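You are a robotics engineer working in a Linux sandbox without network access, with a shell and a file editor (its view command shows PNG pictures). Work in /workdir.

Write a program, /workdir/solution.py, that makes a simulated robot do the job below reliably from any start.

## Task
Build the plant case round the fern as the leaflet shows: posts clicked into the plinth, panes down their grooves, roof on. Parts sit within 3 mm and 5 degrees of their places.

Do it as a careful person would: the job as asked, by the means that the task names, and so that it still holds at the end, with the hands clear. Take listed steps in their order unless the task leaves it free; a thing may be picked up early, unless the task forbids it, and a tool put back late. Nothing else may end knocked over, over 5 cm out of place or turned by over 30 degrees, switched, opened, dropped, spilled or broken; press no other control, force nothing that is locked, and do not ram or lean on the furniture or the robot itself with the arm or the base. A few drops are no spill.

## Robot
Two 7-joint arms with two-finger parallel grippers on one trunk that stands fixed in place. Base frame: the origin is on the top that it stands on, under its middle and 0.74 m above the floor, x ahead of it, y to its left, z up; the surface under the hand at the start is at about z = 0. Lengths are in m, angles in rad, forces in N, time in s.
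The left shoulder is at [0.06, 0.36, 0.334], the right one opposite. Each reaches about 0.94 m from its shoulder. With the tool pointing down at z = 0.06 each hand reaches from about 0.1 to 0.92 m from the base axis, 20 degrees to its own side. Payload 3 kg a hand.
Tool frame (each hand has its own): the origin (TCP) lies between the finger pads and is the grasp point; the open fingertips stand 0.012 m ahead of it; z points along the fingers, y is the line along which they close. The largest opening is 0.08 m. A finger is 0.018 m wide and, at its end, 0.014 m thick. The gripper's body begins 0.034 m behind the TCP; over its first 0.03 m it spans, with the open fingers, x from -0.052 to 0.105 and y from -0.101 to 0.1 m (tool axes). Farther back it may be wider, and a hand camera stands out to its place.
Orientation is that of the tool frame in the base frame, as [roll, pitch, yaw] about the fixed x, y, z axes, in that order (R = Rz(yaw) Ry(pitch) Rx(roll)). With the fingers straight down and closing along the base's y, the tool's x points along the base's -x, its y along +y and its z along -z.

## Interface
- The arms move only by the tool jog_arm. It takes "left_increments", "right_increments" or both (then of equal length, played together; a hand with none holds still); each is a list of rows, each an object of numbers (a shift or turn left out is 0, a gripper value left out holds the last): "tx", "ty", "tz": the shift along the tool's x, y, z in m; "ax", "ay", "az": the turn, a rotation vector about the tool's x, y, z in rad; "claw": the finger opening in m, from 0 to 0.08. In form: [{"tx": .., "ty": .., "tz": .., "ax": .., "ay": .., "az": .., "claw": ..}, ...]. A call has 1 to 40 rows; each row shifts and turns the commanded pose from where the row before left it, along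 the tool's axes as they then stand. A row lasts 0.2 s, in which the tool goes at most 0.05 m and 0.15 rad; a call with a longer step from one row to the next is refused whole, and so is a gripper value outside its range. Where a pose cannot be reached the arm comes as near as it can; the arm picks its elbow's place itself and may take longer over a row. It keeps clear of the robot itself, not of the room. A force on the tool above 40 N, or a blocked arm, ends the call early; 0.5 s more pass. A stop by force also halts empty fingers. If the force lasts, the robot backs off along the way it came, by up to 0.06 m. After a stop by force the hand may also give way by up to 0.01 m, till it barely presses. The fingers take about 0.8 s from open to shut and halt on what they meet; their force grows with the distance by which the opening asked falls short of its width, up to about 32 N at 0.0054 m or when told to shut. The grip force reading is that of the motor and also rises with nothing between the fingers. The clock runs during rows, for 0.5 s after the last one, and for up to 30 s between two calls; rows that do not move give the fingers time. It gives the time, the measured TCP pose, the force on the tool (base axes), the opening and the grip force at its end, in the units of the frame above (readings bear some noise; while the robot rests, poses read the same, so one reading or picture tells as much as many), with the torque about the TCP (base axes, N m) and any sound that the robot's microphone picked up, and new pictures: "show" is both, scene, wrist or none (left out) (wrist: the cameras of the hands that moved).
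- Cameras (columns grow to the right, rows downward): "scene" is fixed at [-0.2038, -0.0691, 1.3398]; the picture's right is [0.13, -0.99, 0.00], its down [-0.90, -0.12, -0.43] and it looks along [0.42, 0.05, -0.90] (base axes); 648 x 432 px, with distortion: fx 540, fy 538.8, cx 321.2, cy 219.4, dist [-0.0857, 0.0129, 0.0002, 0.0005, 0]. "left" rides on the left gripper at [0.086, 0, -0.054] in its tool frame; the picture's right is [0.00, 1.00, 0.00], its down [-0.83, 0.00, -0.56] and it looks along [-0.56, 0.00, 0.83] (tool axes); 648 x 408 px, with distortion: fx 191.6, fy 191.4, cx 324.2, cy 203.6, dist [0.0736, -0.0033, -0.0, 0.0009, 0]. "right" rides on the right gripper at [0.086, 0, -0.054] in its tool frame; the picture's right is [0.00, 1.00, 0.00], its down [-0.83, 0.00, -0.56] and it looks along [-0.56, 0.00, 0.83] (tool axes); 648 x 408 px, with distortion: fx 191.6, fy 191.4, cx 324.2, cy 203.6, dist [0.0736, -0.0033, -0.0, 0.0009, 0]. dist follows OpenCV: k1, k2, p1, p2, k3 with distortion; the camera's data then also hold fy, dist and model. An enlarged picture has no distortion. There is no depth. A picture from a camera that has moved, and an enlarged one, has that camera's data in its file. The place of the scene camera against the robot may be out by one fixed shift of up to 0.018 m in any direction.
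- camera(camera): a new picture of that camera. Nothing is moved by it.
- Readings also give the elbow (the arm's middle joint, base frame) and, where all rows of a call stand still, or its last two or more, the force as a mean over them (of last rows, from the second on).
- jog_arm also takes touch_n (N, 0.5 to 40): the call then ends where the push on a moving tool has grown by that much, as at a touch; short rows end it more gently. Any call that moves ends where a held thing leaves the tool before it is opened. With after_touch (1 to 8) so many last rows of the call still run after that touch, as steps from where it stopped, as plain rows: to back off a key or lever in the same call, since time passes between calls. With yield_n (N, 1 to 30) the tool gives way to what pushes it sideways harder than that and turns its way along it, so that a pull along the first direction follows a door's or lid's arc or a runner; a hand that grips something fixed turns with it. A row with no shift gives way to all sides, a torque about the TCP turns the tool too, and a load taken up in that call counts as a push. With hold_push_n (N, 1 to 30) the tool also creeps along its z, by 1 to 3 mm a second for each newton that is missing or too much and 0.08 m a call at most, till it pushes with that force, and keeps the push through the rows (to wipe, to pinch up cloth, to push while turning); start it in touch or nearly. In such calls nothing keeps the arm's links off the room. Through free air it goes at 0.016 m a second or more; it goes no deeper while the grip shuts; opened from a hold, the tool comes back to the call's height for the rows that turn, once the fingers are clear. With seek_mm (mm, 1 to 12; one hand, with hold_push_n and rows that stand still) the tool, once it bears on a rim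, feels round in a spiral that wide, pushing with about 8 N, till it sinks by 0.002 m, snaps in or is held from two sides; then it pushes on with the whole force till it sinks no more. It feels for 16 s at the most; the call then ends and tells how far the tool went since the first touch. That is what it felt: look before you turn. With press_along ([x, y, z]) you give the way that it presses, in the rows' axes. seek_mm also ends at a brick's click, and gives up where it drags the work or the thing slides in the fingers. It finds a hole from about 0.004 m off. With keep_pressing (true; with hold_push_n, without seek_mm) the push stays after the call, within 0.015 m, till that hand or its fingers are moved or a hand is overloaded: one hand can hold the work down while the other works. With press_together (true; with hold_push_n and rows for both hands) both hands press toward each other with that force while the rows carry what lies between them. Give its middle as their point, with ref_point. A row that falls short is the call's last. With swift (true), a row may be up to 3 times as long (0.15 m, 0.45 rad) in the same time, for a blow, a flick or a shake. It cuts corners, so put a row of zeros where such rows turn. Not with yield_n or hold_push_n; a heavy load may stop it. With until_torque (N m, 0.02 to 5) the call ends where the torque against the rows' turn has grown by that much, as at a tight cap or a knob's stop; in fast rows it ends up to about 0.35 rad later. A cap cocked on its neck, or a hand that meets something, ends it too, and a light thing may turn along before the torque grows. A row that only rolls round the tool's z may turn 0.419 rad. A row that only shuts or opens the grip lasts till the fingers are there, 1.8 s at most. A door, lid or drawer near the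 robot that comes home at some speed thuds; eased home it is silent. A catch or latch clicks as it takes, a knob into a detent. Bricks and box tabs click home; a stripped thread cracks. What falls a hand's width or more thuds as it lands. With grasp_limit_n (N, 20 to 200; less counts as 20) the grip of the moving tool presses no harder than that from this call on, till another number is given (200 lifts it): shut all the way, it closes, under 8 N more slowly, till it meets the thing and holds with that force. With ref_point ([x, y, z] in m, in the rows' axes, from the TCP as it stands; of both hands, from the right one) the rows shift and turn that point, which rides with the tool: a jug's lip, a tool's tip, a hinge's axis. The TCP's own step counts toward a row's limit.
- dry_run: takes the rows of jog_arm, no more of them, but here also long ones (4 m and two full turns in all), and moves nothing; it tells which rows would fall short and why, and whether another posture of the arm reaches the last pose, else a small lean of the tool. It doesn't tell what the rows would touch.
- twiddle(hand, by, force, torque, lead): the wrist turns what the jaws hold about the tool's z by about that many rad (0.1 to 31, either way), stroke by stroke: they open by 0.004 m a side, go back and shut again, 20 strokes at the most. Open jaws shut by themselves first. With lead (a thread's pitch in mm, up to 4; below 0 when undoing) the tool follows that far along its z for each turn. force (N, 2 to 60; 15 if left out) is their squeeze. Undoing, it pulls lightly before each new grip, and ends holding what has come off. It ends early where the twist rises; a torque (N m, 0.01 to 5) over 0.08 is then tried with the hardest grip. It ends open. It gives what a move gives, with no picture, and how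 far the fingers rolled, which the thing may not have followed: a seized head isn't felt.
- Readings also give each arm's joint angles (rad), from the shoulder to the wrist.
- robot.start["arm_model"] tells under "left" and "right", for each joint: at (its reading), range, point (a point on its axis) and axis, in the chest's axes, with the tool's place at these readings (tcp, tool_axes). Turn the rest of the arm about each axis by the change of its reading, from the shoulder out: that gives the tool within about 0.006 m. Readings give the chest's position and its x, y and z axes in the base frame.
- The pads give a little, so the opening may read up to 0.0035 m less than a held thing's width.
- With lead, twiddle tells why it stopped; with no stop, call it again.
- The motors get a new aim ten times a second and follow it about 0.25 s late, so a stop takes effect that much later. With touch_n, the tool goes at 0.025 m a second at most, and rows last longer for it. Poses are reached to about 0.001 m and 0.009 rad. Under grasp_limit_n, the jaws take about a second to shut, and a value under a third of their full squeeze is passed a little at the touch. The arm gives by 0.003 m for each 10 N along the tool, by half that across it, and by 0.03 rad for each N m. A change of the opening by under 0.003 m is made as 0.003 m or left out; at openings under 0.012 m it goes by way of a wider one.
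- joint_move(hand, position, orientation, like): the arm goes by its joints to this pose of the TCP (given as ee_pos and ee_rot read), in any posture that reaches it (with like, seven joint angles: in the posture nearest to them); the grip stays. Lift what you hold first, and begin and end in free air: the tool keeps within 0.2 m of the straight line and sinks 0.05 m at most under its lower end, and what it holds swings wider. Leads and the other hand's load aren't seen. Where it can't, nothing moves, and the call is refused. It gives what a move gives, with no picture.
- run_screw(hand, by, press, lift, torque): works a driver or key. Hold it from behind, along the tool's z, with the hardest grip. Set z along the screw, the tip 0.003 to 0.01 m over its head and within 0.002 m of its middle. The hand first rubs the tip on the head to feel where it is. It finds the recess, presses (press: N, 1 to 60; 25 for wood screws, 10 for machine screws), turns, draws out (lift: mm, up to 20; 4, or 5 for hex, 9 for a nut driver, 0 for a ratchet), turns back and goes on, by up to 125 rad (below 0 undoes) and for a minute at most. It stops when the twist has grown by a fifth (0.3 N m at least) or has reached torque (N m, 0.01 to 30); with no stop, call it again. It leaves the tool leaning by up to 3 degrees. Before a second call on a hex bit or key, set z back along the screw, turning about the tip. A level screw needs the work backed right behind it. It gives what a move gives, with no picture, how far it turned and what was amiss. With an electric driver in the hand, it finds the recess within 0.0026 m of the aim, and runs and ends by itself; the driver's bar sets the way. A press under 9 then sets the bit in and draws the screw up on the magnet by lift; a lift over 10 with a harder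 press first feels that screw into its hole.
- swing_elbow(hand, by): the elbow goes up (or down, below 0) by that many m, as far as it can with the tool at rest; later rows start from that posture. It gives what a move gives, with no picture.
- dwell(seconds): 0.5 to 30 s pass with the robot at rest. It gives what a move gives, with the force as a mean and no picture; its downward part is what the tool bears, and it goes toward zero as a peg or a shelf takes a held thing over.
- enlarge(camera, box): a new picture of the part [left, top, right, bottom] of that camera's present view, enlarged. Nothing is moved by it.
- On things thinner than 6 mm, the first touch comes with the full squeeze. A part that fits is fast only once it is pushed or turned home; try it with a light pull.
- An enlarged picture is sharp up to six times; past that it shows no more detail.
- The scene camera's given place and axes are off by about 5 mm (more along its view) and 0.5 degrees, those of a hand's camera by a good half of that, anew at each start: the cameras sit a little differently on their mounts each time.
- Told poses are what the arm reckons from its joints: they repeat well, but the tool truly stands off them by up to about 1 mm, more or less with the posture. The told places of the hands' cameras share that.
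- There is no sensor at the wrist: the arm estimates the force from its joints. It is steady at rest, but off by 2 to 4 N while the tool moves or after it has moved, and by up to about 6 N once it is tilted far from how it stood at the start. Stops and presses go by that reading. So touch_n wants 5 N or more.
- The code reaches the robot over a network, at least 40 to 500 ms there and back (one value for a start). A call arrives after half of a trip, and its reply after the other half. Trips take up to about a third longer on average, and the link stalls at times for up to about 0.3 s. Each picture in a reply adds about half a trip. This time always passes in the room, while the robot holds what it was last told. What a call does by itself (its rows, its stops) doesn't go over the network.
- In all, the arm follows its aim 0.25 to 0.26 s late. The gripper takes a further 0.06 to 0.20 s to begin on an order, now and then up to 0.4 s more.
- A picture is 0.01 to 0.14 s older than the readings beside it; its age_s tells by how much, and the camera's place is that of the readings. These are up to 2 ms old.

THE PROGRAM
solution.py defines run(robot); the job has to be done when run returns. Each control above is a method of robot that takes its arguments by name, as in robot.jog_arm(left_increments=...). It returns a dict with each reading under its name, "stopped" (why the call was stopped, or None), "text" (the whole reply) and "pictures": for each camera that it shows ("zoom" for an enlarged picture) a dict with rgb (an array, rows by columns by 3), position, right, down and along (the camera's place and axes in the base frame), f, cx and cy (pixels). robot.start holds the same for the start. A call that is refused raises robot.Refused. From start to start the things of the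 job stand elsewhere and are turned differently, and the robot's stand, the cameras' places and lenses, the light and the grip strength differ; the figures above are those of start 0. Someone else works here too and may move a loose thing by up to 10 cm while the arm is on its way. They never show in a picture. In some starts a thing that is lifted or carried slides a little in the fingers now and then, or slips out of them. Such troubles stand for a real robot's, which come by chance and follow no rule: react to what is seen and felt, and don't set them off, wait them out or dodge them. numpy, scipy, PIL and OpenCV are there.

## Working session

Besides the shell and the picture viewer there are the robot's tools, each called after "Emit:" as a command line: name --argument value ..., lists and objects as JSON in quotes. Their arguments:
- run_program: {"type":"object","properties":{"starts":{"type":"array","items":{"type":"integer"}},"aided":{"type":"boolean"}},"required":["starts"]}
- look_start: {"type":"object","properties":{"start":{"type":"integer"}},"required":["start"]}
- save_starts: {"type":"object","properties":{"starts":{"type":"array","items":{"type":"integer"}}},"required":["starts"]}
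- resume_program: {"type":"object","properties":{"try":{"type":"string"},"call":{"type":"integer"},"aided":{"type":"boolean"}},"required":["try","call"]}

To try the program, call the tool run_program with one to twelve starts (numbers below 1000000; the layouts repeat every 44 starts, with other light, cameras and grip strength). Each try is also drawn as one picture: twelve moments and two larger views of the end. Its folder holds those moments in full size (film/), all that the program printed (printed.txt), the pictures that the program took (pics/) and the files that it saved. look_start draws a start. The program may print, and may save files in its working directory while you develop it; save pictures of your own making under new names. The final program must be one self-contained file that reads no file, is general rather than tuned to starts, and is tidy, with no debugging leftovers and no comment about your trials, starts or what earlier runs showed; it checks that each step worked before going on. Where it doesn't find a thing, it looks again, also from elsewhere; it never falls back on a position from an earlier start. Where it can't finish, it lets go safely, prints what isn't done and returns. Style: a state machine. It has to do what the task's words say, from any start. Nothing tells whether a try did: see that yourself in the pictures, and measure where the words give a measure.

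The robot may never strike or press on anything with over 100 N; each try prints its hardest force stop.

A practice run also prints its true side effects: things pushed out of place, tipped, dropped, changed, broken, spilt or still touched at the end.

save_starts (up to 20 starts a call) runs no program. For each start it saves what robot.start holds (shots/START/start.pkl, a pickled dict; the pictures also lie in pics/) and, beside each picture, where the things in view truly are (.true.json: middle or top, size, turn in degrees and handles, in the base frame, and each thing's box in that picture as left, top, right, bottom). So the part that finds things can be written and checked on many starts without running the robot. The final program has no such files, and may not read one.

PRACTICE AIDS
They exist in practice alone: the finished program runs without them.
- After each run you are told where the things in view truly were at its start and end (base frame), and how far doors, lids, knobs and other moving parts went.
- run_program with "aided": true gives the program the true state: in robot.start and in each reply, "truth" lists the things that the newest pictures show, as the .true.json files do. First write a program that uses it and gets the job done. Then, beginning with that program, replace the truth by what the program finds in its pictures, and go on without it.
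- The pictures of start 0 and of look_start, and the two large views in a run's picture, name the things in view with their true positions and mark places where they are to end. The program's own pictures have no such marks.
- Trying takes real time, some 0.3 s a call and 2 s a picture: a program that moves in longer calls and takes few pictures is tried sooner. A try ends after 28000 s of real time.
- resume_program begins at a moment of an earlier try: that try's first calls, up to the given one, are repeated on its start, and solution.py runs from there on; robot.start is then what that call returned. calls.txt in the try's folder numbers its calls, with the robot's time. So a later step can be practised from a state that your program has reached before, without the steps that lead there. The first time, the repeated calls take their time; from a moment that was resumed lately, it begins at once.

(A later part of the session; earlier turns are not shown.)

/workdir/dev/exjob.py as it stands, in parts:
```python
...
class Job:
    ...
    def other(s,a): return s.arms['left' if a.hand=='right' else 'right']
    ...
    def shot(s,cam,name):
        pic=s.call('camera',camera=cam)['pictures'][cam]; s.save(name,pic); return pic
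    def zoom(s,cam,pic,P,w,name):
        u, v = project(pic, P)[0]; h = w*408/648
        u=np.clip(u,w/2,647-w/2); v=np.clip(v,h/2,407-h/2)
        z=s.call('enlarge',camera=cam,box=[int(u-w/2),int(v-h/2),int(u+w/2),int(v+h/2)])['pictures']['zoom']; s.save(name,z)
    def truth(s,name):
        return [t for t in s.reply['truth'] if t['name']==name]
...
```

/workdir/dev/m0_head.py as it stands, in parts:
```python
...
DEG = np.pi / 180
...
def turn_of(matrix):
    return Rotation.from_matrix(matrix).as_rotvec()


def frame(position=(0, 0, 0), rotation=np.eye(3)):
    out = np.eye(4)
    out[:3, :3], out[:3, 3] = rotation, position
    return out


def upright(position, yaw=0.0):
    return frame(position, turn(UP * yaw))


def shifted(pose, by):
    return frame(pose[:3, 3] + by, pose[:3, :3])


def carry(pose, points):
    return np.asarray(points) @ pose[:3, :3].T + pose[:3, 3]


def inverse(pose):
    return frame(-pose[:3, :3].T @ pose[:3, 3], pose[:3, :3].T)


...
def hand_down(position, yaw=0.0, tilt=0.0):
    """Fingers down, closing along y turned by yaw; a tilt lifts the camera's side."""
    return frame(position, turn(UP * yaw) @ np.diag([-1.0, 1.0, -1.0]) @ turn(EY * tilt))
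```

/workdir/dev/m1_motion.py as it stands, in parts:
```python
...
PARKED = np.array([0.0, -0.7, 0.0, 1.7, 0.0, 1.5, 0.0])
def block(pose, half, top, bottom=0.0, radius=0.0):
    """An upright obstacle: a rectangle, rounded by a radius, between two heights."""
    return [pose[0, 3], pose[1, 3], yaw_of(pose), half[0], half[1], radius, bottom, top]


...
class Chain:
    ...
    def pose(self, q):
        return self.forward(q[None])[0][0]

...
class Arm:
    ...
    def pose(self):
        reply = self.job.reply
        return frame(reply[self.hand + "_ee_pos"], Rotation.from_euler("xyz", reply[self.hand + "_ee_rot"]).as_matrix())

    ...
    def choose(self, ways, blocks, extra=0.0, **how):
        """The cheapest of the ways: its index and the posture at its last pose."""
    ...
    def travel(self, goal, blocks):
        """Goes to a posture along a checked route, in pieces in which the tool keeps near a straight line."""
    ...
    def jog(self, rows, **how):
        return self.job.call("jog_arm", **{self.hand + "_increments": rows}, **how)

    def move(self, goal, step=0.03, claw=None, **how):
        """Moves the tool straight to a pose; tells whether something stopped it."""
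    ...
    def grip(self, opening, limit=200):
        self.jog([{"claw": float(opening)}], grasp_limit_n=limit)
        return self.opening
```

```bash
cd /workdir; cat dev/m0_head.py dev/m1_motion.py
```

```text
"""Builds the plant case round the fern: fern, four posts, long panes, short panes, roof."""
import cv2
import numpy as np
from scipy.spatial.transform import Rotation

UP = np.array([0.0, 0.0, 1.0])
EX, EY, EZ = np.eye(3)
DEG = np.pi / 180


class Trouble(Exception):
    """A step did not work; the state machine looks again and tries anew."""


# ---------------------------------------------------------------- frames

def turn(vector):
    return Rotation.from_rotvec(vector).as_matrix()


def turn_of(matrix):
    return Rotation.from_matrix(matrix).as_rotvec()


def frame(position=(0, 0, 0), rotation=np.eye(3)):
    out = np.eye(4)
    out[:3, :3], out[:3, 3] = rotation, position
    return out


def upright(position, yaw=0.0):
    return frame(position, turn(UP * yaw))


def shifted(pose, by):
    return frame(pose[:3, 3] + by, pose[:3, :3])


def carry(pose, points):
    return np.asarray(points) @ pose[:3, :3].T + pose[:3, 3]


def inverse(pose):
    return frame(-pose[:3, :3].T @ pose[:3, 3], pose[:3, :3].T)


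def between(a, b, share):
    spin = turn_of(b[:3, :3] @ a[:3, :3].T)
    return frame(a[:3, 3] + share * (b[:3, 3] - a[:3, 3]), turn(spin * share) @ a[:3, :3])


def gap(a, b):
    """Distance and angle between two poses."""
    return np.linalg.norm(a[:3, 3] - b[:3, 3]), np.linalg.norm(turn_of(a[:3, :3] @ b[:3, :3].T))


def yaw_of(pose):
    return np.arctan2(pose[1, 0], pose[0, 0])


def lean_of(pose):
    return np.arccos(np.clip(pose[2, 2], -1, 1))


def unit(vector):
    return vector / np.linalg.norm(vector, axis=-1, keepdims=True)


def wrap(angle, period=2 * np.pi):
    return (angle + period / 2) % period - period / 2


def hand_down(position, yaw=0.0, tilt=0.0):
    """Fingers down, closing along y turned by yaw; a tilt lifts the camera's side."""
    return frame(position, turn(UP * yaw) @ np.diag([-1.0, 1.0, -1.0]) @ turn(EY * tilt))


# ---------------------------------------------------------------- kinematics and planning

SIDE_LIMIT = 0.62       # the arms keep within this of the middle, on either side
FRONT_LIMIT = 0.68
JOINT_MARGIN = np.array([0.06, 0.06, 0.06, 0.03, 0.06, 0.06, 0.06])
HOME = np.array([0.0, -0.5, 0.0, 2.3, 0.0, 1.3, 0.0])
PARKED = np.array([0.0, -0.7, 0.0, 1.7, 0.0, 1.5, 0.0])


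def block(pose, half, top, bottom=0.0, radius=0.0):
    """An upright obstacle: a rectangle, rounded by a radius, between two heights."""
    return [pose[0, 3], pose[1, 3], yaw_of(pose), half[0], half[1], radius, bottom, top]


CAMERA_MAST = [block(frame(), (0.09, 0.035), 0.13), block(frame([-0.06, 0, 0]), (0.04, 0.015), 0.4),
               block(frame([-0.13, 0, 0]), (0.06, 0.015), 1.0), block(frame(), (0.2, 0.15), 1.4, 1.0)]


def block_distance(points, blocks):
    """Distance of points (..., 3) from the nearest of the blocks."""
    x, y, yaw, half_x, half_y, radius, bottom, top = np.array(blocks).T
    dx, dy, z = points[..., :1] - x, points[..., 1:2] - y, points[..., 2:]
    along = np.abs(dx * np.cos(yaw) + dy * np.sin(yaw)) - half_x
    across = np.abs(dy * np.cos(yaw) - dx * np.sin(yaw)) - half_y
    side = np.hypot(np.maximum(along, 0), np.maximum(across, 0)) - radius
    height = np.maximum(z - top, bottom - z)
    inside = np.minimum(np.maximum(side + np.minimum(np.maximum(along, across), 0), height), 0)
    return (np.hypot(np.maximum(side, 0), np.maximum(height, 0)) + inside).min(-1)


def hand_balls(opening):
    """Balls (x, y, z, radius) in the tool frame that cover the gripper."""
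    balls = [(0, y, z, 0.025) for y in np.linspace(-0.08, 0.08, 7) for z in (-0.056, -0.09, -0.125)]
    balls += [(x, y, -0.042, 0.009) for x in (-0.012, 0.012) for y in np.linspace(-0.094, 0.094, 11)]
    balls += [(0.086, 0, -0.06, 0.022), (0.05, 0, -0.08, 0.014), (-0.037, 0, -0.072, 0.025), (0, 0, -0.145, 0.048)]
    for side in (-1, 1):
        balls += [(0, side * (opening / 2 + 0.006), 0.003, 0.010), (0, side * (opening / 2 + 0.015), -0.02, 0.014)]
    return np.array(balls)


class Chain:
    """Kinematics of one arm, for many postures at once."""

    def __init__(self, start, hand):
        model = start["arm_model"][hand]
        chest = frame(start["chest position"], np.array(start["chest axes"]).T)
        self.zero = np.array(model["at"])
        self.low, self.high = np.array(model["range"]).T + [JOINT_MARGIN, -JOINT_MARGIN]
        self.points = carry(chest, model["point"])
        self.axes = unit(np.array(model["axis"]) @ chest[:3, :3].T)
        self.tool = frame(carry(chest, model["tcp"]), turn(turn_of(chest[:3, :3] @ np.array(model["tool_axes"]).T)))
        self.skew = np.array([np.cross(np.eye(3), axis) for axis in self.axes])
        shoulder, _, upper, elbow, wrist, _, flange = self.points
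        forearm = self.axes[4] * np.sign(self.axes[4] @ (wrist - elbow))
        balls = [(2, shoulder + share * (upper - shoulder), 0.065) for share in (0.55, 0.8)]
        balls += [(2, elbow + side * 0.05 * self.axes[3], 0.07) for side in (-1, 1)]
        balls += [(4, wrist - back * forearm, 0.065) for back in (0.36, 0.28, 0.2)]
        balls += [(4, wrist - back * forearm + side * 0.06 * self.axes[5], 0.055)
                  for back in (0.12, 0.0) for side in (-1, 1)]
        balls += [(5, wrist, 0.06), (5, flange, 0.06), (5, flange - 0.035 * self.tool[:3, 2], 0.05)]
        self.ball_link, self.ball_at, self.ball_radius = (np.array(column) for column in zip(*balls))
        self.column = block(frame(shoulder), (0, 0), shoulder[2] + 0.07, radius=0.08)

    def links(self, q):
        """How each link is turned and shifted against the model's own posture."""
        rot, shift = np.eye(3)[None], np.zeros((1, 3))
        rots, shifts = [], []
        for k, skew in enumerate(self.skew):
            angle = (q[:, k] - self.zero[k])[:, None, None]
            joint = np.eye(3) + np.sin(angle) * skew + (1 - np.cos(angle)) * (skew @ skew)
            shift = shift + (rot @ (self.points[k] - joint @ self.points[k])[..., None])[..., 0]
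            rot = rot @ joint
            rots.append(rot)
            shifts.append(shift)
        return np.stack(rots, 1), np.stack(shifts, 1)

    def forward(self, q):
        """Tool poses and Jacobians."""
        rots, shifts = self.links(q)
        poses = np.tile(np.eye(4), (len(q), 1, 1))
        poses[:, :3, :3] = rots[:, 6] @ self.tool[:3, :3]
        poses[:, :3, 3] = rots[:, 6] @ self.tool[:3, 3] + shifts[:, 6]
        axes = (rots @ self.axes[..., None])[..., 0]
        levers = poses[:, None, :3, 3] - (rots @ self.points[..., None])[..., 0] - shifts
        return poses, np.concatenate([np.cross(axes, levers), axes], 2).transpose(0, 2, 1)

    def pose(self, q):
        return self.forward(q[None])[0][0]

    def solve(self, q, goals, rounds, bounded=True):
        """Least joint motion from q to the goals: the postures, and which of them got there."""
        q = q.copy()
        for _ in range(rounds + 1):
            poses, jacobian = self.forward(q)
            error = np.hstack([goals[..., :3, 3] - poses[:, :3, 3],
                               turn_of(goals[..., :3, :3] @ poses[:, :3, :3].transpose(0, 2, 1))])
            step = self.least_step(jacobian, error)
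            if bounded:
                free = ~(((q <= self.low) & (step < 0)) | ((q >= self.high) & (step > 0)))
                step = self.least_step(jacobian * free[:, None], error)
            q += step / np.maximum(1, np.abs(step).max(1, keepdims=True) / 0.5)
            if bounded:
                q = np.clip(q, self.low, self.high)
        return q, np.linalg.norm(error, axis=1) < 1e-3

    @staticmethod
    def least_step(jacobian, error):
        transposed = jacobian.transpose(0, 2, 1)
        return (transposed @ np.linalg.solve(jacobian @ transposed + 1e-4 * np.eye(6), error[..., None]))[..., 0]

    def balls(self, q, on_tool):
        """Middles (postures, balls, 3) and radii of the arm's balls, then of those on the tool."""
        link = np.r_[self.ball_link, np.full(len(on_tool), 6)]
        at = np.vstack([self.ball_at, carry(self.tool, on_tool[:, :3])])
        rots, shifts = self.links(q)
        return (rots[:, link] @ at[..., None])[..., 0] + shifts[:, link], np.r_[self.ball_radius, on_tool[:, 3]]

    def slack(self, q):
        return np.minimum(q - self.low, self.high - q)


class Arm:
    """One arm: its readings, its planned ways through the room, and its grip."""

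    def __init__(self, job, hand):
        self.job, self.hand = job, hand
        self.chain = Chain(job.reply, hand)
        self.load = np.zeros((0, 4))
        self.random = np.random.default_rng(0)

    @property
    def pose(self):
        reply = self.job.reply
        return frame(reply[self.hand + "_ee_pos"], Rotation.from_euler("xyz", reply[self.hand + "_ee_rot"]).as_matrix())

    @property
    def posture(self):
        return np.array(self.job.reply[self.hand + "_joint angles"])

    @property
    def opening(self):
        return self.job.reply[self.hand + "_opening"]

    @property
    def force(self):
        reply = self.job.reply
        return np.array(reply.get(self.hand + "_mean force", reply[self.hand + "_contact_force"]))

    def clearance(self, q, blocks, opening=None, load=None):
        """For each posture, the least free space round the arm, the hand and what it holds."""
        other = self.job.other(self)
        tool = np.vstack([hand_balls(self.opening if opening is None else opening), self.load if load is None else load])
        at, radius = self.chain.balls(q, tool)
        links = len(self.chain.ball_link)
        free = np.minimum(block_distance(at, blocks + CAMERA_MAST + [other.chain.column]), at[..., 2])
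        free = np.minimum(free, np.minimum(SIDE_LIMIT + self.outward(at[..., 1]), FRONT_LIMIT - at[..., 0]))
        free[:, 7:] = np.minimum(free[:, 7:], block_distance(at[:, 7:], [self.chain.column]))
        free -= radius
        free[:, :links] -= 0.01
        their_at, their_radius = other.chain.balls(other.posture[None], hand_balls(0.08)[[1, 10, 19, -8]] + [0, 0, 0, 0.04])
        coarse = np.r_[np.arange(links), links + np.array([1, 10, 19, 43]), len(radius) - 1]
        apart = np.linalg.norm(at[:, coarse, None] - their_at, axis=-1) - radius[coarse, None] - their_radius
        folded = np.linalg.norm(at[:, coarse[11:], None] - at[:, None, :2], axis=-1) - radius[coarse[11:], None] - radius[:2]
        return np.minimum(free.min(1), np.minimum(apart.min((1, 2)) - 0.03, folded.min((1, 2))))

    @staticmethod
    def outward(y):
        """The wall stands on the right; the left has a little more room."""
        return np.minimum(y, 0.1 - y)

    def postures(self, ways, blocks, opening=None, load=None, near=None, tries=24):
        """For each way (tool poses joined by straight moves): the cost and the best posture at its last pose."""
        count = len(ways)
        seeds = HOME + self.random.normal(size=(count, tries, 7)) * [0.6, 0.4, 0.8, 0.3, 1.0, 0.4, 1.5]
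        near = self.posture if near is None else near
        seeds[:, 0] = near
        owner = np.repeat(np.arange(count), tries)
        q, good = self.chain.solve(np.clip(seeds.reshape(-1, 7), self.chain.low, self.chain.high),
                                   np.array([way[0] for way in ways])[owner], 30)
        q, owner = q[good], owner[good]
        strain, free = np.zeros(len(q)), np.ones(len(q))
        stages = [(0, 0.0)] + [(leg, share) for leg in range(1, len(ways[0])) for share in (0.25, 0.5, 0.75, 1.0)]
        for leg, share in stages:
            if not len(q):
                break
            if leg:
                goals = np.array([between(way[leg - 1], way[leg], share) for way in ways])
                q, good = self.chain.solve(q, goals[owner], 3, bounded=False)
                free[~good] = -1
            slack = self.chain.slack(q)
            strain = np.maximum(strain, (np.maximum(0, 1 - slack / [0.4, 0.3, 0.4, 0.15, 0.4, 0.3, 0.4]) ** 2).sum(1))
            free = np.minimum(free, self.clearance(q, blocks, opening, load))
            keep = (free > 0.002) & (slack.min(1) > -0.005)
            q, owner, strain, free = q[keep], owner[keep], strain[keep], free[keep]
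        cost = (1.5 * strain + 3 * np.maximum(0, 1 - free / 0.025) ** 2 + 0.15 * np.linalg.norm(q - near, axis=1)
                + 0.3 * np.linalg.norm((q - HOME)[:, [0, 2, 4]], axis=1))
        costs, best = np.full(count, np.inf), np.zeros((count, 7))
        for k in np.argsort(-cost):
            costs[owner[k]], best[owner[k]] = cost[k], q[k]
        return costs, best

    def choose(self, ways, blocks, extra=0.0, **how):
        """The cheapest of the ways: its index and the posture at its last pose."""
        for tries in (24, 96):
            costs, best = self.postures(ways, blocks, tries=tries, **how)
            k = int(np.argmin(costs + extra))
            if np.isfinite(costs[k]):
                return k, best[k]
        raise Trouble("the %s arm has no free posture for this" % self.hand)

    def route(self, goal, blocks):
        """Postures to go through, straight in the joints, that keep the arm and its load clear."""
        start = self.posture
        ends = self.clearance(np.array([start, goal]), blocks)

        def free(a, b, need_a, need_b):
            share = np.linspace(0, 1, int(np.abs(b - a).max() / 0.05) + 3)
            need = np.minimum(0.02, np.minimum(need_a + 0.1 * share, need_b + 0.1 * (1 - share)))
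            return all((self.clearance(a + share[part, None] * (b - a), blocks) > need[part]).all()
                       for part in (slice(2, None, 5), slice(None)) if len(share[part]))

        need = np.minimum(ends, 0.02) - 0.003
        if free(start, goal, *need):
            return [goal]
        for spread in (0.15, 0.3, 0.5, 0.8):
            vias = start + self.random.uniform(0.15, 0.85, (120, 1)) * (goal - start)
            vias += self.random.normal(size=vias.shape) * spread + np.array([0, -0.7, 0, -0.7, 0, 0.3, 0]) * spread
            vias = np.clip(vias, self.chain.low + 0.1, self.chain.high - 0.1)
            vias = vias[self.clearance(vias, blocks) > 0.03]
            length = np.linalg.norm(vias - start, axis=1) + np.linalg.norm(vias - goal, axis=1)
            for via in vias[np.argsort(length)[:40]]:
                if free(start, via, need[0], 0.02) and free(via, goal, 0.02, need[1]):
                    return [via, goal]
        raise Trouble("the %s arm has no free way" % self.hand)

    def travel(self, goal, blocks):
        """Goes to a posture along a checked route, in pieces in which the tool keeps near a straight line."""
        for end in self.route(goal, blocks):
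            start = self.posture
            pieces = 1
            while not self.nearly_straight(start, end, pieces):
                pieces += 1
            for k in range(1, pieces + 1):
                q = start + (end - start) * k / pieces
                pose = self.chain.pose(q)
                self.job.call("joint_move", hand=self.hand, position=pose[:3, 3].tolist(), like=q.tolist(),
                              orientation=Rotation.from_matrix(pose[:3, :3]).as_euler("xyz").tolist())
                if self.job.reply["stopped"] or gap(self.pose, pose)[0] > 0.01:
                    raise Trouble("the %s arm was stopped on its way" % self.hand)

    def nearly_straight(self, start, end, pieces):
        share = np.linspace(0, 1, 2 * pieces + 1)[:, None]
        path = self.chain.forward(start + share * (end - start))[0][:, :3, 3]
        bulge = path[1::2] - (path[:-1:2] + path[2::2]) / 2
        return np.linalg.norm(bulge, axis=1).max() < 0.12 and bulge[:, 2].min() > -0.03

    def jog(self, rows, **how):
        return self.job.call("jog_arm", **{self.hand + "_increments": rows}, **how)

    def move(self, goal, step=0.03, claw=None, **how):
        """Moves the tool straight to a pose; tells whether something stopped it."""
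        pose = self.pose
        distance, angle = gap(pose, goal)
        count = int(min(40, max(1, np.ceil(distance / step), np.ceil(angle / 0.1))))
        rows = []
        for k in range(count):
            change = inverse(between(pose, goal, k / count)) @ between(pose, goal, (k + 1) / count)
            rows.append(dict(zip(("tx", "ty", "tz", "ax", "ay", "az"), np.r_[change[:3, 3], turn_of(change[:3, :3])].tolist())))
        if claw is not None:
            rows[0]["claw"] = claw
        return bool(self.jog(rows, **how)["stopped"])

    def grip(self, opening, limit=200):
        self.jog([{"claw": float(opening)}], grasp_limit_n=limit)
        return self.opening
```

```bash
cd /workdir; cat dev/exjob.py dev/ex5.py dev/fake.py tools/mont.py
```

```text
import pickle, json
np.set_printoptions(precision=4,suppress=True,linewidth=160)
def project(pic, P):
    P = np.atleast_2d(P) - pic['position']
    x = P @ pic['right']/(P @ pic['along']); y = P @ pic['down']/(P @ pic['along'])
    if pic.get('dist') is not None:
        k1, k2, p1, p2, k3 = pic['dist']; r2 = x*x+y*y; g = 1+k1*r2+k2*r2*r2+k3*r2**3
        x, y = x*g+2*p1*x*y+p2*(r2+2*x*x), y*g+p1*(r2+2*y*y)+2*p2*x*y
    return np.stack([pic['f']*x+pic['cx'], pic.get('fy', pic['f'])*y+pic['cy']], 1)
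class Job:
    def __init__(s,robot):
        s.robot=robot; s.reply=robot.start; s.arms={h:Arm(s,h) for h in ('left','right')}; s.seen=set(s.reply); s.n=0
    def other(s,a): return s.arms['left' if a.hand=='right' else 'right']
    def call(s,name,**kw):
        r=getattr(s.robot,name)(**kw); s.n+=1; s.reply={**s.reply,**r} if name in ('camera','enlarge') else r
        new={k:v for k,v in r.items() if k not in s.seen and 'mean force' not in k and 'joints allow' not in k}
        h=kw.get('hand') or ('left' if 'left_increments' in kw else 'right' if 'right_increments' in kw else None)
        if h: print(s.n,name,h,'t',r['t'],r[h+'_ee_pos'],r[h+'_ee_rot'],'F',r[h+'_contact_force'],'o',r[h+'_opening'],r['stopped'] or '',new or '', np.array(r[h+'_joint angles'])-kw['like'] if 'like' in kw else '')
        return r
    def save(s,name,pic):
        cv2.imwrite(name+'.png', pic['rgb'][:, :, ::-1])
        pickle.dump(dict(pic=pic, rep={k: v for k, v in s.reply.items() if k != 'pictures'}), open(name+'.pkl', 'wb'))
    def shot(s,cam,name):
        pic=s.call('camera',camera=cam)['pictures'][cam]; s.save(name,pic); return pic
    def zoom(s,cam,pic,P,w,name):
        u, v = project(pic, P)[0]; h = w*408/648
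        u=np.clip(u,w/2,647-w/2); v=np.clip(v,h/2,407-h/2)
        z=s.call('enlarge',camera=cam,box=[int(u-w/2),int(v-h/2),int(u+w/2),int(v+h/2)])['pictures']['zoom']; s.save(name,z)
    def truth(s,name):
        return [t for t in s.reply['truth'] if t['name']==name]
    def show(s,name):
        print('   TRUTH',name,[(t['centre'],t['yaw'],t['tilt'],t['foot_top_z']) for t in s.truth(name)])
def side_grasp(p,az,tilt,back=0.0):
    # fingers point along azimuth az, tilted from the vertical, camera on top
    g=hand_down(p,az+np.pi,tilt); return shifted(g,-back*g[:3,2])
def world(j):
    B=[]
    for t in j.robot.start['truth']:
        if t['name'] in ('long pane','short pane','corner post','slate plinth','hipped roof'):
            B.append(block(upright(t['centre'],t['yaw']*DEG),np.array(t['size'][:2])/2,t['foot_top_z'][1]))
    l=j.truth('case leaflet')[0]['centre']
    return B+[block(frame([l[0]+dx,l[1],0]),(0.097-dx,0.21),h) for dx,h in ((0,0.07),(0.017,0.135),(0.034,0.2),(0.05,0.27))]
def run(robot):
    j=Job(robot); L=j.arms['left']; R=j.arms['right']
    j.reply=robot.dwell(seconds=0.5)
    PL=upright([0.397,0.018,0],12*DEG)
    P=[upright([0.2630,0.402,0],-91*DEG),upright([0.2617,0.332,0],-91*DEG),upright([0.2603,0.262,0],-91*DEG),upright([0.259,0.192,0],-91*DEG)]
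    panes=[upright([x,-0.325,0],-90*DEG) for x in (0.488,0.433,0.378,0.323)]
    roof=upright([0.452,0.303,0],175*DEG)
    fixed=[block(frame([0.641+dx,0,0]),(0.097-dx,0.21),h) for dx,h in ((0,0.07),(0.017,0.135),(0.034,0.2),(0.05,0.27))]+[block(PL,(.097,.077),.022),block(PL,(0,0),.123,radius=.028)]
    ob={('post',i):block(p,(.009,.009),.162) for i,p in enumerate(P)}
    ob.update({('pane',i):block(p,(.075 if i<2 else .055,.004),.14) for i,p in enumerate(panes)})
    ob['roof']=block(roof,(.094,.074),.06)
    B=lambda: fixed+list(ob.values())
    R.travel(PARKED,B())
    def near(name,p):
        t=[t for t in j.truth(name) if np.hypot(*(np.array(t['centre'])-p[:3,3])[:2])<0.03]
        print('   TRUTH',name,[(t['centre'],t['yaw'],t['tilt'],t['foot_top_z']) for t in t],'aim',p[:2,3])
    def pick(A,key,obj,h,Gs,opening,lift,load,name):
        del_=ob.pop(key)
        ways=[[obj@G,shifted(obj@G,[0,0,0.07])] for G in Gs]
        k,q=A.choose(ways,B(),opening=opening); A.travel(q,B()+[del_]); A.grip(opening); G=Gs[k]
        pic=j.shot(A.hand,name+'_a'); j.zoom(A.hand,pic,carry(obj,[0,0,h]),250,name+'_az')
        A.move(obj@G,step=0.02); pic=j.shot(A.hand,name+'_b'); A.grip(0)
        A.move(shifted(obj@G,[0,0,0.06]),step=0.015)
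        A.load=np.array([[*carry(inverse(G),b[:3]),b[3]] for b in load])
        return G
    def bring(A,goals,lift):
        ways=[[g,shifted(g,[0,0,lift])] for g in goals]
        k,q=A.choose(ways,B(),load=np.zeros((0,4))); A.travel(q,B()); return goals[k]
    for i,(sx,sy) in enumerate([(1,-1),(-1,-1),(1,1),(-1,1)]):
        Gs=[hand_down([0,0,0.147],90*DEG,t*DEG) for t in (30,45)]
        G=pick(L,('post',3-i),P[3-i],0.16,Gs,0.04,0.06,[(0,0,z,0.013) for z in np.arange(0.025,0.14,0.02)],'post%d'%i)
        S=PL@frame([0.08*sx,0.06*sy,0])
        g=bring(L,[S@upright([0,0,-0.004],k*90*DEG)@G for k in range(4)],0.06)
        L.move(shifted(g,[0,0,0.022])); pic=j.shot('left','post%d_c'%i); near('corner post',S); j.zoom('left',pic,carry(S,[0,0,0.03]),108,'post%d_cz'%i)
        L.move(shifted(g,[0,0,-0.004]),step=0.003,touch_n=6); j.shot('left','post%d_d'%i); near('corner post',S)
        for n in range(5):
            L.move(shifted(L.pose,[0,0,-0.002]),step=0.001,touch_n=25)
            if n in (1,4): j.shot('left','post%d_e'%i); near('corner post',S)
            if L.force[2]>24: break
        L.move(shifted(g,[0,0,0.0])); L.move(shifted(g,[0,0,0.003]),step=0.001); j.shot('left','post%d_f'%i); near('corner post',S)
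        L.move(shifted(g,[0,0,0.0]))
        L.grip(0.04); L.load=np.zeros((0,4)); L.move(shifted(g,[0,0,0.07])); j.shot('left','post%d_g'%i); near('corner post',S)
        ob['post',3-i]=block(S,(.009,.009),.158)
import pickle,time,sys
exec(open('dev/m0_head.py').read()); exec(open('dev/m1_motion.py').read())
np.set_printoptions(precision=3,suppress=True,linewidth=160)
class J:
    def __init__(s,i):
        s.reply=pickle.load(open(f'shots/{i}/start.pkl','rb')); s.arms={h:Arm(s,h) for h in ('left','right')}
    def other(s,a): return s.arms['left' if a.hand=='right' else 'right']
import json
def truth(i):
    th={}
    for c in ['scene','left','right']:
        for t in json.load(open(f'shots/{i}/pics/000_{c}.true.json'))['things']:
            th.setdefault(t['name'],{})[tuple(t['centre'])]=t
    return {k:list(v.values()) for k,v in th.items()}
def side_grasp(p,az,tilt,back=0.0):
    g=hand_down(p,az+np.pi,tilt); return shifted(g,-back*g[:3,2])
def world(th):
    B=[]
    for n in ('long pane','short pane','corner post','slate plinth','hipped roof'):
        for t in th[n]: B.append(block(upright(t['centre'],t['yaw']*DEG),np.array(t['size'][:2])/2,t['foot_top_z'][1]))
    l=th['case leaflet'][0]['centre']
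    B+= [block(frame([l[0]+dx,l[1],0]),(0.097-dx,0.21),h) for dx,h in ((0,0.07),(0.017,0.135),(0.034,0.2),(0.05,0.27))]
    return B
import sys,cv2,numpy as np
out=sys.argv[1]; cols=int(sys.argv[2]); fs=sys.argv[3:]
ims=[cv2.imread(f) for f in fs]
h=max(i.shape[0] for i in ims); w=max(i.shape[1] for i in ims)
rows=(len(ims)+cols-1)//cols
M=np.zeros((rows*h,cols*w,3),np.uint8)
for k,i in enumerate(ims):
    M[k//cols*h:k//cols*h+i.shape[0],k%cols*w:k%cols*w+i.shape[1]]=i
    cv2.putText(M,fs[k][-28:],(k%cols*w+4,k//cols*h+14),0,0.45,(0,255,255),1)
cv2.imwrite(out,M)
```

```bash
cd /workdir; ls runs/005_start0 runs/011_start37 | tr '\n' ' '; echo; python3 -c "
import json
d=json.load(open('shots/37/pics/000_scene.true.json'))
for t in d['things']: print({k:v for k,v in t.items()})
print({k:v for k,v in d.items() if k!='things'})
"
```

```text
runs/005_start0: a_scene.pkl a_scene.png calls.txt fern.pkl fern.png film film.png l1.pkl l1.png l2.pkl l2.png l3.pkl l3.png leaf.pkl leaf.png leaf1.pkl leaf1.png leaf2.pkl leaf2.png leaf3.pkl leaf3.png leaf4.pkl leaf4.png lf0.pkl lf0.png lf1.pkl lf1.png lf2.pkl lf2.png lf3.pkl lf3.png lf4.pkl lf4.png lf5.pkl lf5.png lf6.pkl lf6.png lf7.pkl lf7.png pane.pkl pane.png pane_c.pkl pane_c.png pics pl.pkl pl.png pl_r.pkl pl_r.png pl_s.pkl pl_s.png post2.pkl post2.png post_foot.pkl post_foot.png post_top.pkl post_top.png printed.txt r1.pkl r1.png roof.pkl roof.png solution.py  runs/011_start37: calls.txt film film.png pics post0_a.pkl post0_a.png post0_az.pkl post0_az.png post0_b.pkl post0_b.png post0_c.pkl post0_c.png post0_cz.pkl post0_cz.png post0_d.pkl post0_d.png post0_e.pkl post0_e.png post0_f.pkl post0_f.png post0_g.pkl post0_g.png post1_a.pkl post1_a.png post1_az.pkl post1_az.png post1_b.pkl post1_b.png post1_c.pkl post1_c.png post1_cz.pkl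 post1_cz.png post1_d.pkl post1_d.png post1_e.pkl post1_e.png post1_f.pkl post1_f.png post1_g.pkl post1_g.png post2_a.pkl post2_a.png post2_az.pkl post2_az.png post2_b.pkl post2_b.png post2_c.pkl post2_c.png post2_cz.pkl post2_cz.png post2_d.pkl post2_d.png post2_e.pkl post2_e.png post2_f.pkl post2_f.png post2_g.pkl post2_g.png post3_a.pkl post3_a.png post3_az.pkl post3_az.png post3_b.pkl post3_b.png post3_c.pkl post3_c.png post3_cz.pkl post3_cz.png post3_d.pkl post3_d.png post3_e.pkl post3_e.png post3_f.pkl post3_f.png post3_g.pkl post3_g.png printed.txt solution.py 
{'name': 'slate plinth', 'centre': [0.397, 0.018, 0.015], 'size': [0.194, 0.154, 0.03], 'yaw': 12.0, 'tilt': 0, 'foot_top_z': [0.0, 0.03], 'box': [302, 182, 382, 275]}
{'name': 'potted button fern', 'centre': [0.243, -0.222, 0.06], 'size': [0.055, 0.055, 0.101], 'yaw': 120.0, 'tilt': 0, 'foot_top_z': [0.009, 0.11], 'box': [437, 305, 475, 338]}
{'name': 'long pane', 'centre': [0.489, -0.325, 0.075], 'size': [0.149, 0.008, 0.131], 'yaw': -90.0, 'tilt': 1, 'foot_top_z': [0.009, 0.14], 'box': [478, 187, 556, 222]}
{'name': 'short pane', 'centre': [0.324, -0.325, 0.075], 'size': [0.109, 0.008, 0.131], 'yaw': -90.0, 'tilt': 1, 'foot_top_z': [0.009, 0.14], 'box': [479, 273, 562, 300]}
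{'name': 'short pane', 'centre': [0.379, -0.325, 0.075], 'size': [0.109, 0.008, 0.131], 'yaw': -90.0, 'tilt': 1, 'foot_top_z': [0.009, 0.14], 'box': [482, 243, 563, 273]}
{'name': 'long pane', 'centre': [0.434, -0.325, 0.075], 'size': [0.149, 0.008, 0.131], 'yaw': -90.0, 'tilt': 1, 'foot_top_z': [0.009, 0.14], 'box': [475, 213, 576, 249]}
{'name': 'hipped roof', 'centre': [0.452, 0.303, 0.047], 'size': [0.188, 0.148, 0.076], 'yaw': 175.0, 'tilt': 0, 'foot_top_z': [0.009, 0.085], 'handles': [[0.452, 0.303, 0.075]], 'box': [161, 130, 260, 229]}
{'name': 'corner post', 'centre': [0.263, 0.402, 0.087], 'size': [0.018, 0.018, 0.15], 'yaw': -91.0, 'tilt': 0, 'foot_top_z': [0.012, 0.162], 'box': [107, 225, 143, 257]}
{'name': 'corner post', 'centre': [0.262, 0.332, 0.087], 'size': [0.018, 0.018, 0.15], 'yaw': -91.0, 'tilt': 0, 'foot_top_z': [0.012, 0.162], 'box': [144, 233, 176, 265]}
{'name': 'corner post', 'centre': [0.26, 0.262, 0.087], 'size': [0.018, 0.018, 0.15], 'yaw': -91.0, 'tilt': 0, 'foot_top_z': [0.012, 0.162], 'box': [182, 241, 210, 273]}
{'name': 'corner post', 'centre': [0.259, 0.192, 0.087], 'size': [0.018, 0.018, 0.15], 'yaw': -91.0, 'tilt': 0, 'foot_top_z': [0.012, 0.162], 'box': [222, 250, 245, 280]}
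{'name': 'case leaflet', 'centre': [0.641, -0.006, 0.133], 'size': [0.42, 0.193, 0.265], 'yaw': -90.0, 'tilt': 0, 'foot_top_z': [0.0, 0.265], 'box': [268, 11, 474, 183]}
{'name': 'potted snake plant', 'centre': [0.652, 0.535, 0.289], 'size': [0.156, 0.171, 0.578], 'yaw': 90.0, 'tilt': 0, 'foot_top_z': [0.0, 0.578], 'box': [72, -7, 167, 112]}
{'name': 'right case parts board', 'centre': [0.37, -0.325, 0.019], 'size': [0.3, 0.32, 0.037], 'yaw': -90.0, 'tilt': 0, 'foot_top_z': [0.0, 0.037], 'box': [423, 186, 585, 370]}
{'name': 'left case parts board', 'centre': [0.366, 0.295, 0.014], 'size': [0.3, 0.32, 0.027], 'yaw': -91.0, 'tilt': 0, 'foot_top_z': [0.0, 0.027], 'box': [111, 136, 295, 310]}
{'name': 'yellow cloth', 'centre': [0.447, 0.598, 0.025], 'corners': [[0.334, 0.632, 0.009], [0.366, 0.466, 0.001], [0.522, 0.569, 0.001], [0.506, 0.677, 0.016]], 'top_z': 0.077, 'own_corners': [[0.515, 0.663, 0.001], [0.461, 0.578, 0.001], [0.366, 0.466, 0.001], [0.409, 0.691, 0.004]], 'lies_open': 0.25, 'box': [38, 117, 128, 214]}
{'time_s': 0.0}
```

View /workdir/start0/pics/000_scene.png

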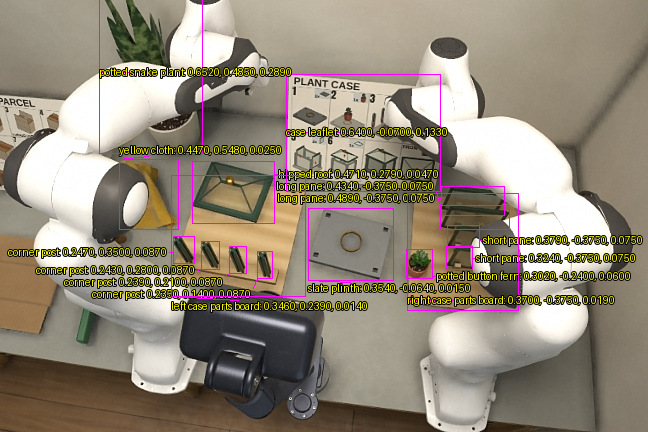

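```bash
cd /workdir; python3 tools/mont.py view/m1.png 2 runs/005_start0/pane.png runs/005_start0/pane_c.png runs/005_start0/roof.png runs/005_start0/leaf.png
```

```text
(no output)
```

View /workdir/view/m1.png

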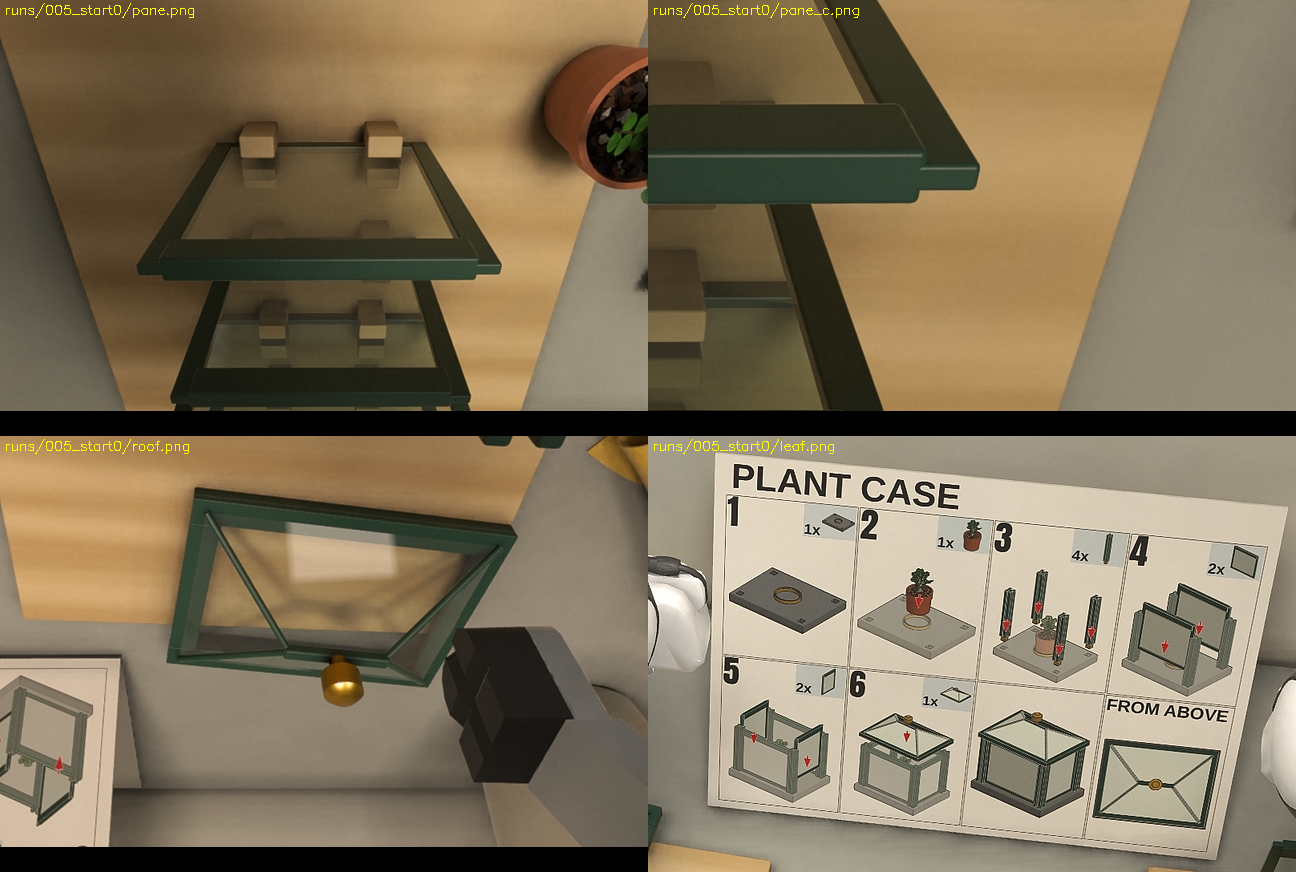

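```bash
cd /workdir; cat > dev/ex6.py <<'EOF'
def run(robot):
    j=Job(robot); L=j.arms['left']; R=j.arms['right']
    j.reply=robot.dwell(seconds=0.5)
    PL=upright([0.397,0.018,0],12*DEG)
    panes=[upright([x,-0.325,0],-90*DEG) for x in (0.4885,0.4335,0.3785,0.3235)]
    roof=upright([0.452,0.303,0],175*DEG)
    fixed=[block(frame([0.641+dx,0,0]),(0.097-dx,0.21),h) for dx,h in ((0,0.07),(0.017,0.135),(0.034,0.2),(0.05,0.27))]+[block(PL,(.097,.077),.022),block(PL,(0,0),.123,radius=.028)]
    ob={('post',i):block(PL@frame([0.08*sx,0.06*sy,0]),(.009,.009),.158) for i,(sx,sy) in enumerate([(1,-1),(-1,-1),(1,1),(-1,1)])}
    ob.update({('pane',i):block(p,(.075 if i<2 else .055,.004),.14) for i,p in enumerate(panes)})
    ob['roof']=block(roof,(.094,.074),.06)
    B=lambda: fixed+list(ob.values())
    def near(name,p):
        t=[t for t in j.truth(name) if np.hypot(*(np.array(t['centre'])-p[:3,3])[:2])<0.03]
        print('   TRUTH',name,[(t['centre'],t['yaw'],t['tilt'],t['foot_top_z']) for t in t],'aim',p[:2,3])
    def settle(A,g,n=2):
        for _ in range(n):
            A.move(g); print('      err mm',(A.pose[:3,3]-g[:3,3])*1000,'mrad',turn_of(A.pose[:3,:3]@g[:3,:3].T)*1000)
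    def nudge(A,v,n=1,**how):
        d=A.pose[:3,:3].T@np.array(v)/n
        return A.jog([dict(tx=d[0],ty=d[1],tz=d[2])]*n,**how)
    NOLOAD=np.zeros((0,4))
    plan=[(1,R,PL@upright([0,0.06,0]),0.0),(0,R,PL@upright([0,-0.06,0]),0.0025),(2,R,PL@upright([0.08,0,0],90*DEG),0.0),(3,L,PL@upright([-0.08,0,0],90*DEG),0.0)]
    for i,A,S,off in plan:
        O=j.other(A)
        if np.abs(O.posture-PARKED).max()>0.1: O.travel(PARKED,B())
        name='pane%d'%i; kind='long pane' if i<2 else 'short pane'; half=0.0745 if i<2 else 0.0545
        me=ob.pop(('pane',i)); obj=panes[i]
        Gs=[hand_down([0,0,0.132],y*DEG) for y in (0,180)]
        k,q=A.choose([[obj@G,shifted(obj@G,[0,0,0.07])] for G in Gs],B(),opening=0.03); A.travel(q,B()+[me]); A.grip(0.03); G=Gs[k]
        pic=j.shot(A.hand,name+'_a'); near(kind,obj); j.zoom(A.hand,pic,carry(obj,[0,0,0.14]),280,name+'_az')
        A.move(obj@G,step=0.02); settle(A,obj@G,1); j.shot(A.hand,name+'_b'); A.grip(0); j.shot(A.hand,name+'_b2'); near(kind,obj)
        A.move(shifted(obj@G,[0,0,0.05]),step=0.015)
        A.load=np.array([[*carry(inverse(G),[x,0,z]),0.016] for x in np.linspace(-half+.01,half-.01,6) for z in (0.022,0.06,0.1)])
        goals=[S@upright([0,off,0.013],k*180*DEG)@G for k in range(2)]
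        k,q=A.choose([[g,shifted(g,[0,0,0.165])] for g in goals],B(),load=NOLOAD); A.travel(q,B()); g=goals[k]
        settle(A,shifted(g,[0,0,0.142]),3)
        pic=j.shot(A.hand,name+'_c'); near(kind,S)
        e=S[:3,0]*np.sign(S[:3,0]@g[:3,0])*(half+0.0055)
        j.zoom(A.hand,pic,S[:3,3]+e+[0,0,0.157],108,name+'_cz')
        r=nudge(A,[0,0,-0.02],5,touch_n=6); pic=j.shot(A.hand,name+'_d'); near(kind,S)
        if r['stopped']:
            r=A.jog([{'tx':0}]*2,hold_push_n=8,seek_mm=5); print(r['text']); j.shot(A.hand,name+'_d2'); near(kind,S)
        r=nudge(A,[0,0,g[2,3]-0.004-A.pose[2,3]],20,touch_n=8); j.shot(A.hand,name+'_e'); near(kind,S)
        r=nudge(A,[0,0,-0.004],2,touch_n=12); j.shot(A.hand,name+'_e2'); near(kind,S)
        nudge(A,[0,0,0.003]); A.grip(0.03); A.load=NOLOAD; nudge(A,[0,0,0.07],4); j.shot(A.hand,name+'_f'); near(kind,S)
        ob['pane',i]=block(S,(half,.004),.155)
    A=L; me=ob.pop('roof')
    Gs=[hand_down([0,0,0.075],y*DEG) for y in range(0,360,90)]
    k,q=A.choose([[roof@G,shifted(roof@G,[0,0,0.1])] for G in Gs],B(),opening=0.05); A.travel(q,B()+[me]); A.grip(0.05); G=Gs[k]
    pic=j.shot('left','roof_a'); near('hipped roof',roof); j.zoom('left',pic,carry(roof,[0,0,0.04]),300,'roof_az')
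    A.move(roof@G,step=0.02); j.shot('left','roof_b'); A.grip(0)
    A.move(shifted(roof@G,[0,0,0.1]),step=0.015); j.shot('left','roof_b2'); near('hipped roof',roof)
    A.load=np.array([[*carry(inverse(G),[x,y,0.025]),0.02] for x in np.linspace(-.08,.08,5) for y in np.linspace(-.06,.06,4)])
    goals=[PL@upright([0,0,0.14],k*180*DEG)@G for k in range(2)]
    k,q=A.choose([[g,shifted(g,[0,0,0.06])] for g in goals],B(),load=NOLOAD); A.travel(q,B()); g=goals[k]
    settle(A,shifted(g,[0,0,0.02]),2); j.shot('left','roof_c'); near('hipped roof',PL); j.shot('scene','roof_cs')
    nudge(A,[0,0,-0.03],10,touch_n=6); j.shot('left','roof_d'); near('hipped roof',PL)
    nudge(A,[0,0,-0.006],3,touch_n=20); j.shot('left','roof_e'); near('hipped roof',PL)
    nudge(A,[0,0,0.005]); A.grip(0.05); A.load=NOLOAD; nudge(A,[0,0,0.08],4); j.shot('left','roof_f'); near('hipped roof',PL)
EOF
cat dev/m0_head.py dev/m1_motion.py dev/exjob.py dev/ex6.py > solution.py
```

```text
(no output)
```

Emit:
resume_program --try "011_start37" --call 160 --aided true

```text
start 37: the program ran to its end; ended at 334 s after 138 calls; force stops 0; side effects: none; picture: runs/012_start37/film.png
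truly, at the start (base frame, m): slate plinth middle [0.397, 0.018, 0.015], turned 12.0 degrees; potted button fern middle [0.243, -0.222, 0.06], turned 120.0 degrees; long pane middle [0.489, -0.325, 0.075], turned -90.0 degrees; short pane middle [0.324, -0.325, 0.075], turned -90.0 degrees; short pane middle [0.379, -0.325, 0.075], turned -90.0 degrees; long pane middle [0.434, -0.325, 0.075], turned -90.0 degrees; hipped roof middle [0.452, 0.303, 0.047], turned 175.0 degrees; corner post middle [0.263, 0.402, 0.087], turned -91.0 degrees; corner post middle [0.262, 0.332, 0.087], turned -91.0 degrees; corner post middle [0.26, 0.262, 0.087], turned -91.0 degrees; corner post middle [0.259, 0.192, 0.087], turned -91.0 degrees; case leaflet middle [0.641, -0.006, 0.133], turned -90.0 degrees; potted snake plant middle [0.652, 0.535, 0.289], turned 90.0 degrees; right case parts board middle [0.37, -0.325, 0.019], turned -90.0 degrees; left case parts board middle [0.366, 0.295, 0.014], turned -91.0 degrees; yellow cloth middle [0.447, 0.598, 0.025], its own corners [[0.515, 0.663, 0.001], [0.461, 0.578, 0.001], [0.366, 0.466, 0.001], [0.409, 0.691, 0.004]], 25% lying open
truly, at the end (base frame, m): slate plinth middle [0.397, 0.018, 0.015], turned 12.0 degrees; potted button fern middle [0.396, 0.018, 0.073], turned 106.0 degrees; long pane middle [0.431, -0.025, 0.088], turned 18.0 degrees; short pane middle [0.318, 0.002, 0.088], turned -78.0 degrees; short pane middle [0.57, 0.085, 0.057], turned -90.0 degrees; long pane middle [0.384, 0.077, 0.088], turned 12.0 degrees; hipped roof middle [0.397, 0.017, 0.19], turned -168.0 degrees; corner post middle [0.306, 0.06, 0.082], turned -78.0 degrees; corner post middle [0.463, 0.093, 0.082], turned 12.0 degrees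; corner post middle [0.331, -0.057, 0.082], turned -78.0 degrees; corner post middle [0.488, -0.024, 0.082], turned 102.0 degrees; case leaflet middle [0.642, -0.006, 0.133], turned -90.0 degrees; left case parts board middle [0.366, 0.295, 0.014], turned -91.0 degrees
0.0353 -0.0006  0.0394  0.0005  0.0091 -0.0012 -0.0042]
116 jog_arm left t 315.9 [0.4518, 0.3031, 0.1749] [3.14, 0.002, 3.054] F [-1.2, -1.4, 0.7] o 0.05   
   TRUTH hipped roof [([0.452, 0.303, 0.047], 175.0, 0, [0.009, 0.085])] aim [0.452 0.303]
119 jog_arm left t 317.7 [0.4522, 0.3029, 0.0748] [3.14, 0.0, 3.054] F [-0.5, -0.2, 1.4] o 0.05   
121 jog_arm left t 319.0 [0.4513, 0.3027, 0.0749] [3.14, 0.002, 3.054] F [-0.3, 0.1, 1.3] o 0.0219   
122 jog_arm left t 321.0 [0.4527, 0.3037, 0.1751] [-3.14, -0.005, 3.055] F [0.5, -1.8, -0.1] o 0.0219   
   TRUTH hipped roof [([0.453, 0.303, 0.147], 175.0, 0, [0.108, 0.186])] aim [0.452 0.303]
124 joint_move left t 323.3 [0.4557, 0.0879, 0.2978] [-3.067, 0.271, 3.021] F [-1.4, -1.5, 1.4] o 0.0219   [-0.037  -0.0031  0.0328  0.0021  0.0197 -0.0007 -0.0176]
125 joint_move left t 325.5 [0.3975, 0.0183, 0.2749] [3.141, 0.0, -2.932] F [0.6, -0.8, 0.6] o 0.0219   [-0.0286 -0.002   0.0267 -0.0007  0.0031  0.0016 -0.0046]
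126 jog_arm left t 326.5 [0.3966, 0.0175, 0.2358] [3.141, 0.0, -2.932] F [0.2, -1.5, 0.5] o 0.0219   
      err mm [-0.4 -0.5  0.8] mrad [0.5797 0.1233 0.1531]
127 jog_arm left t 327.3 [0.3966, 0.0176, 0.2347] [3.141, 0.0, -2.932] F [0.2, -1.5, 0.8] o 0.0219   
      err mm [-0.4 -0.4 -0.3] mrad [0.5797 0.1233 0.1531]
   TRUTH hipped roof [([0.397, 0.018, 0.207], -168.0, 0, [0.169, 0.245])] aim [0.397 0.018]
130 jog_arm left t 329.6 [0.3967, 0.0179, 0.218] [3.141, 0.002, -2.932] F [-0.9, 0.7, 2.2] o 0.0219 stopped in row 8 (left hand): the force on the tool changed by as much as was asked; the commanded pose now lies on the row's line, as far along as the tool got {'stopped in row 8 (left hand)': "the force on the tool changed by as much as was asked; the commanded pose now lies on the row's line, as far along as the tool got"} 
   TRUTH hipped roof [([0.398, 0.018, 0.19], -168.0, 0, [0.151, 0.229])] aim [0.397 0.018]
132 jog_arm left t 330.9 [0.3968, 0.0175, 0.2173] [-3.14, 0.007, -2.929] F [-3.9, 0.8, 14.0] o 0.0219   
   TRUTH hipped roof [([0.398, 0.017, 0.19], -168.0, 1, [0.15, 0.229])] aim [0.397 0.018]
134 jog_arm left t 331.8 [0.3966, 0.0179, 0.2175] [-3.14, 0.005, -2.932] F [-1.4, 0.4, 3.3] o 0.0219   
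135 jog_arm left t 332.9 [0.3968, 0.0179, 0.2165] [-3.14, -0.003, -2.932] F [-0.2, 0.2, 2.0] o 0.05   
136 jog_arm left t 334.3 [0.3964, 0.0186, 0.2965] [-3.14, -0.003, -2.932] F [-0.5, -1.3, 1.3] o 0.05   
   TRUTH hipped roof [([0.397, 0.017, 0.19], -168.0, 1, [0.15, 0.229])] aim [0.397 0.018]
```

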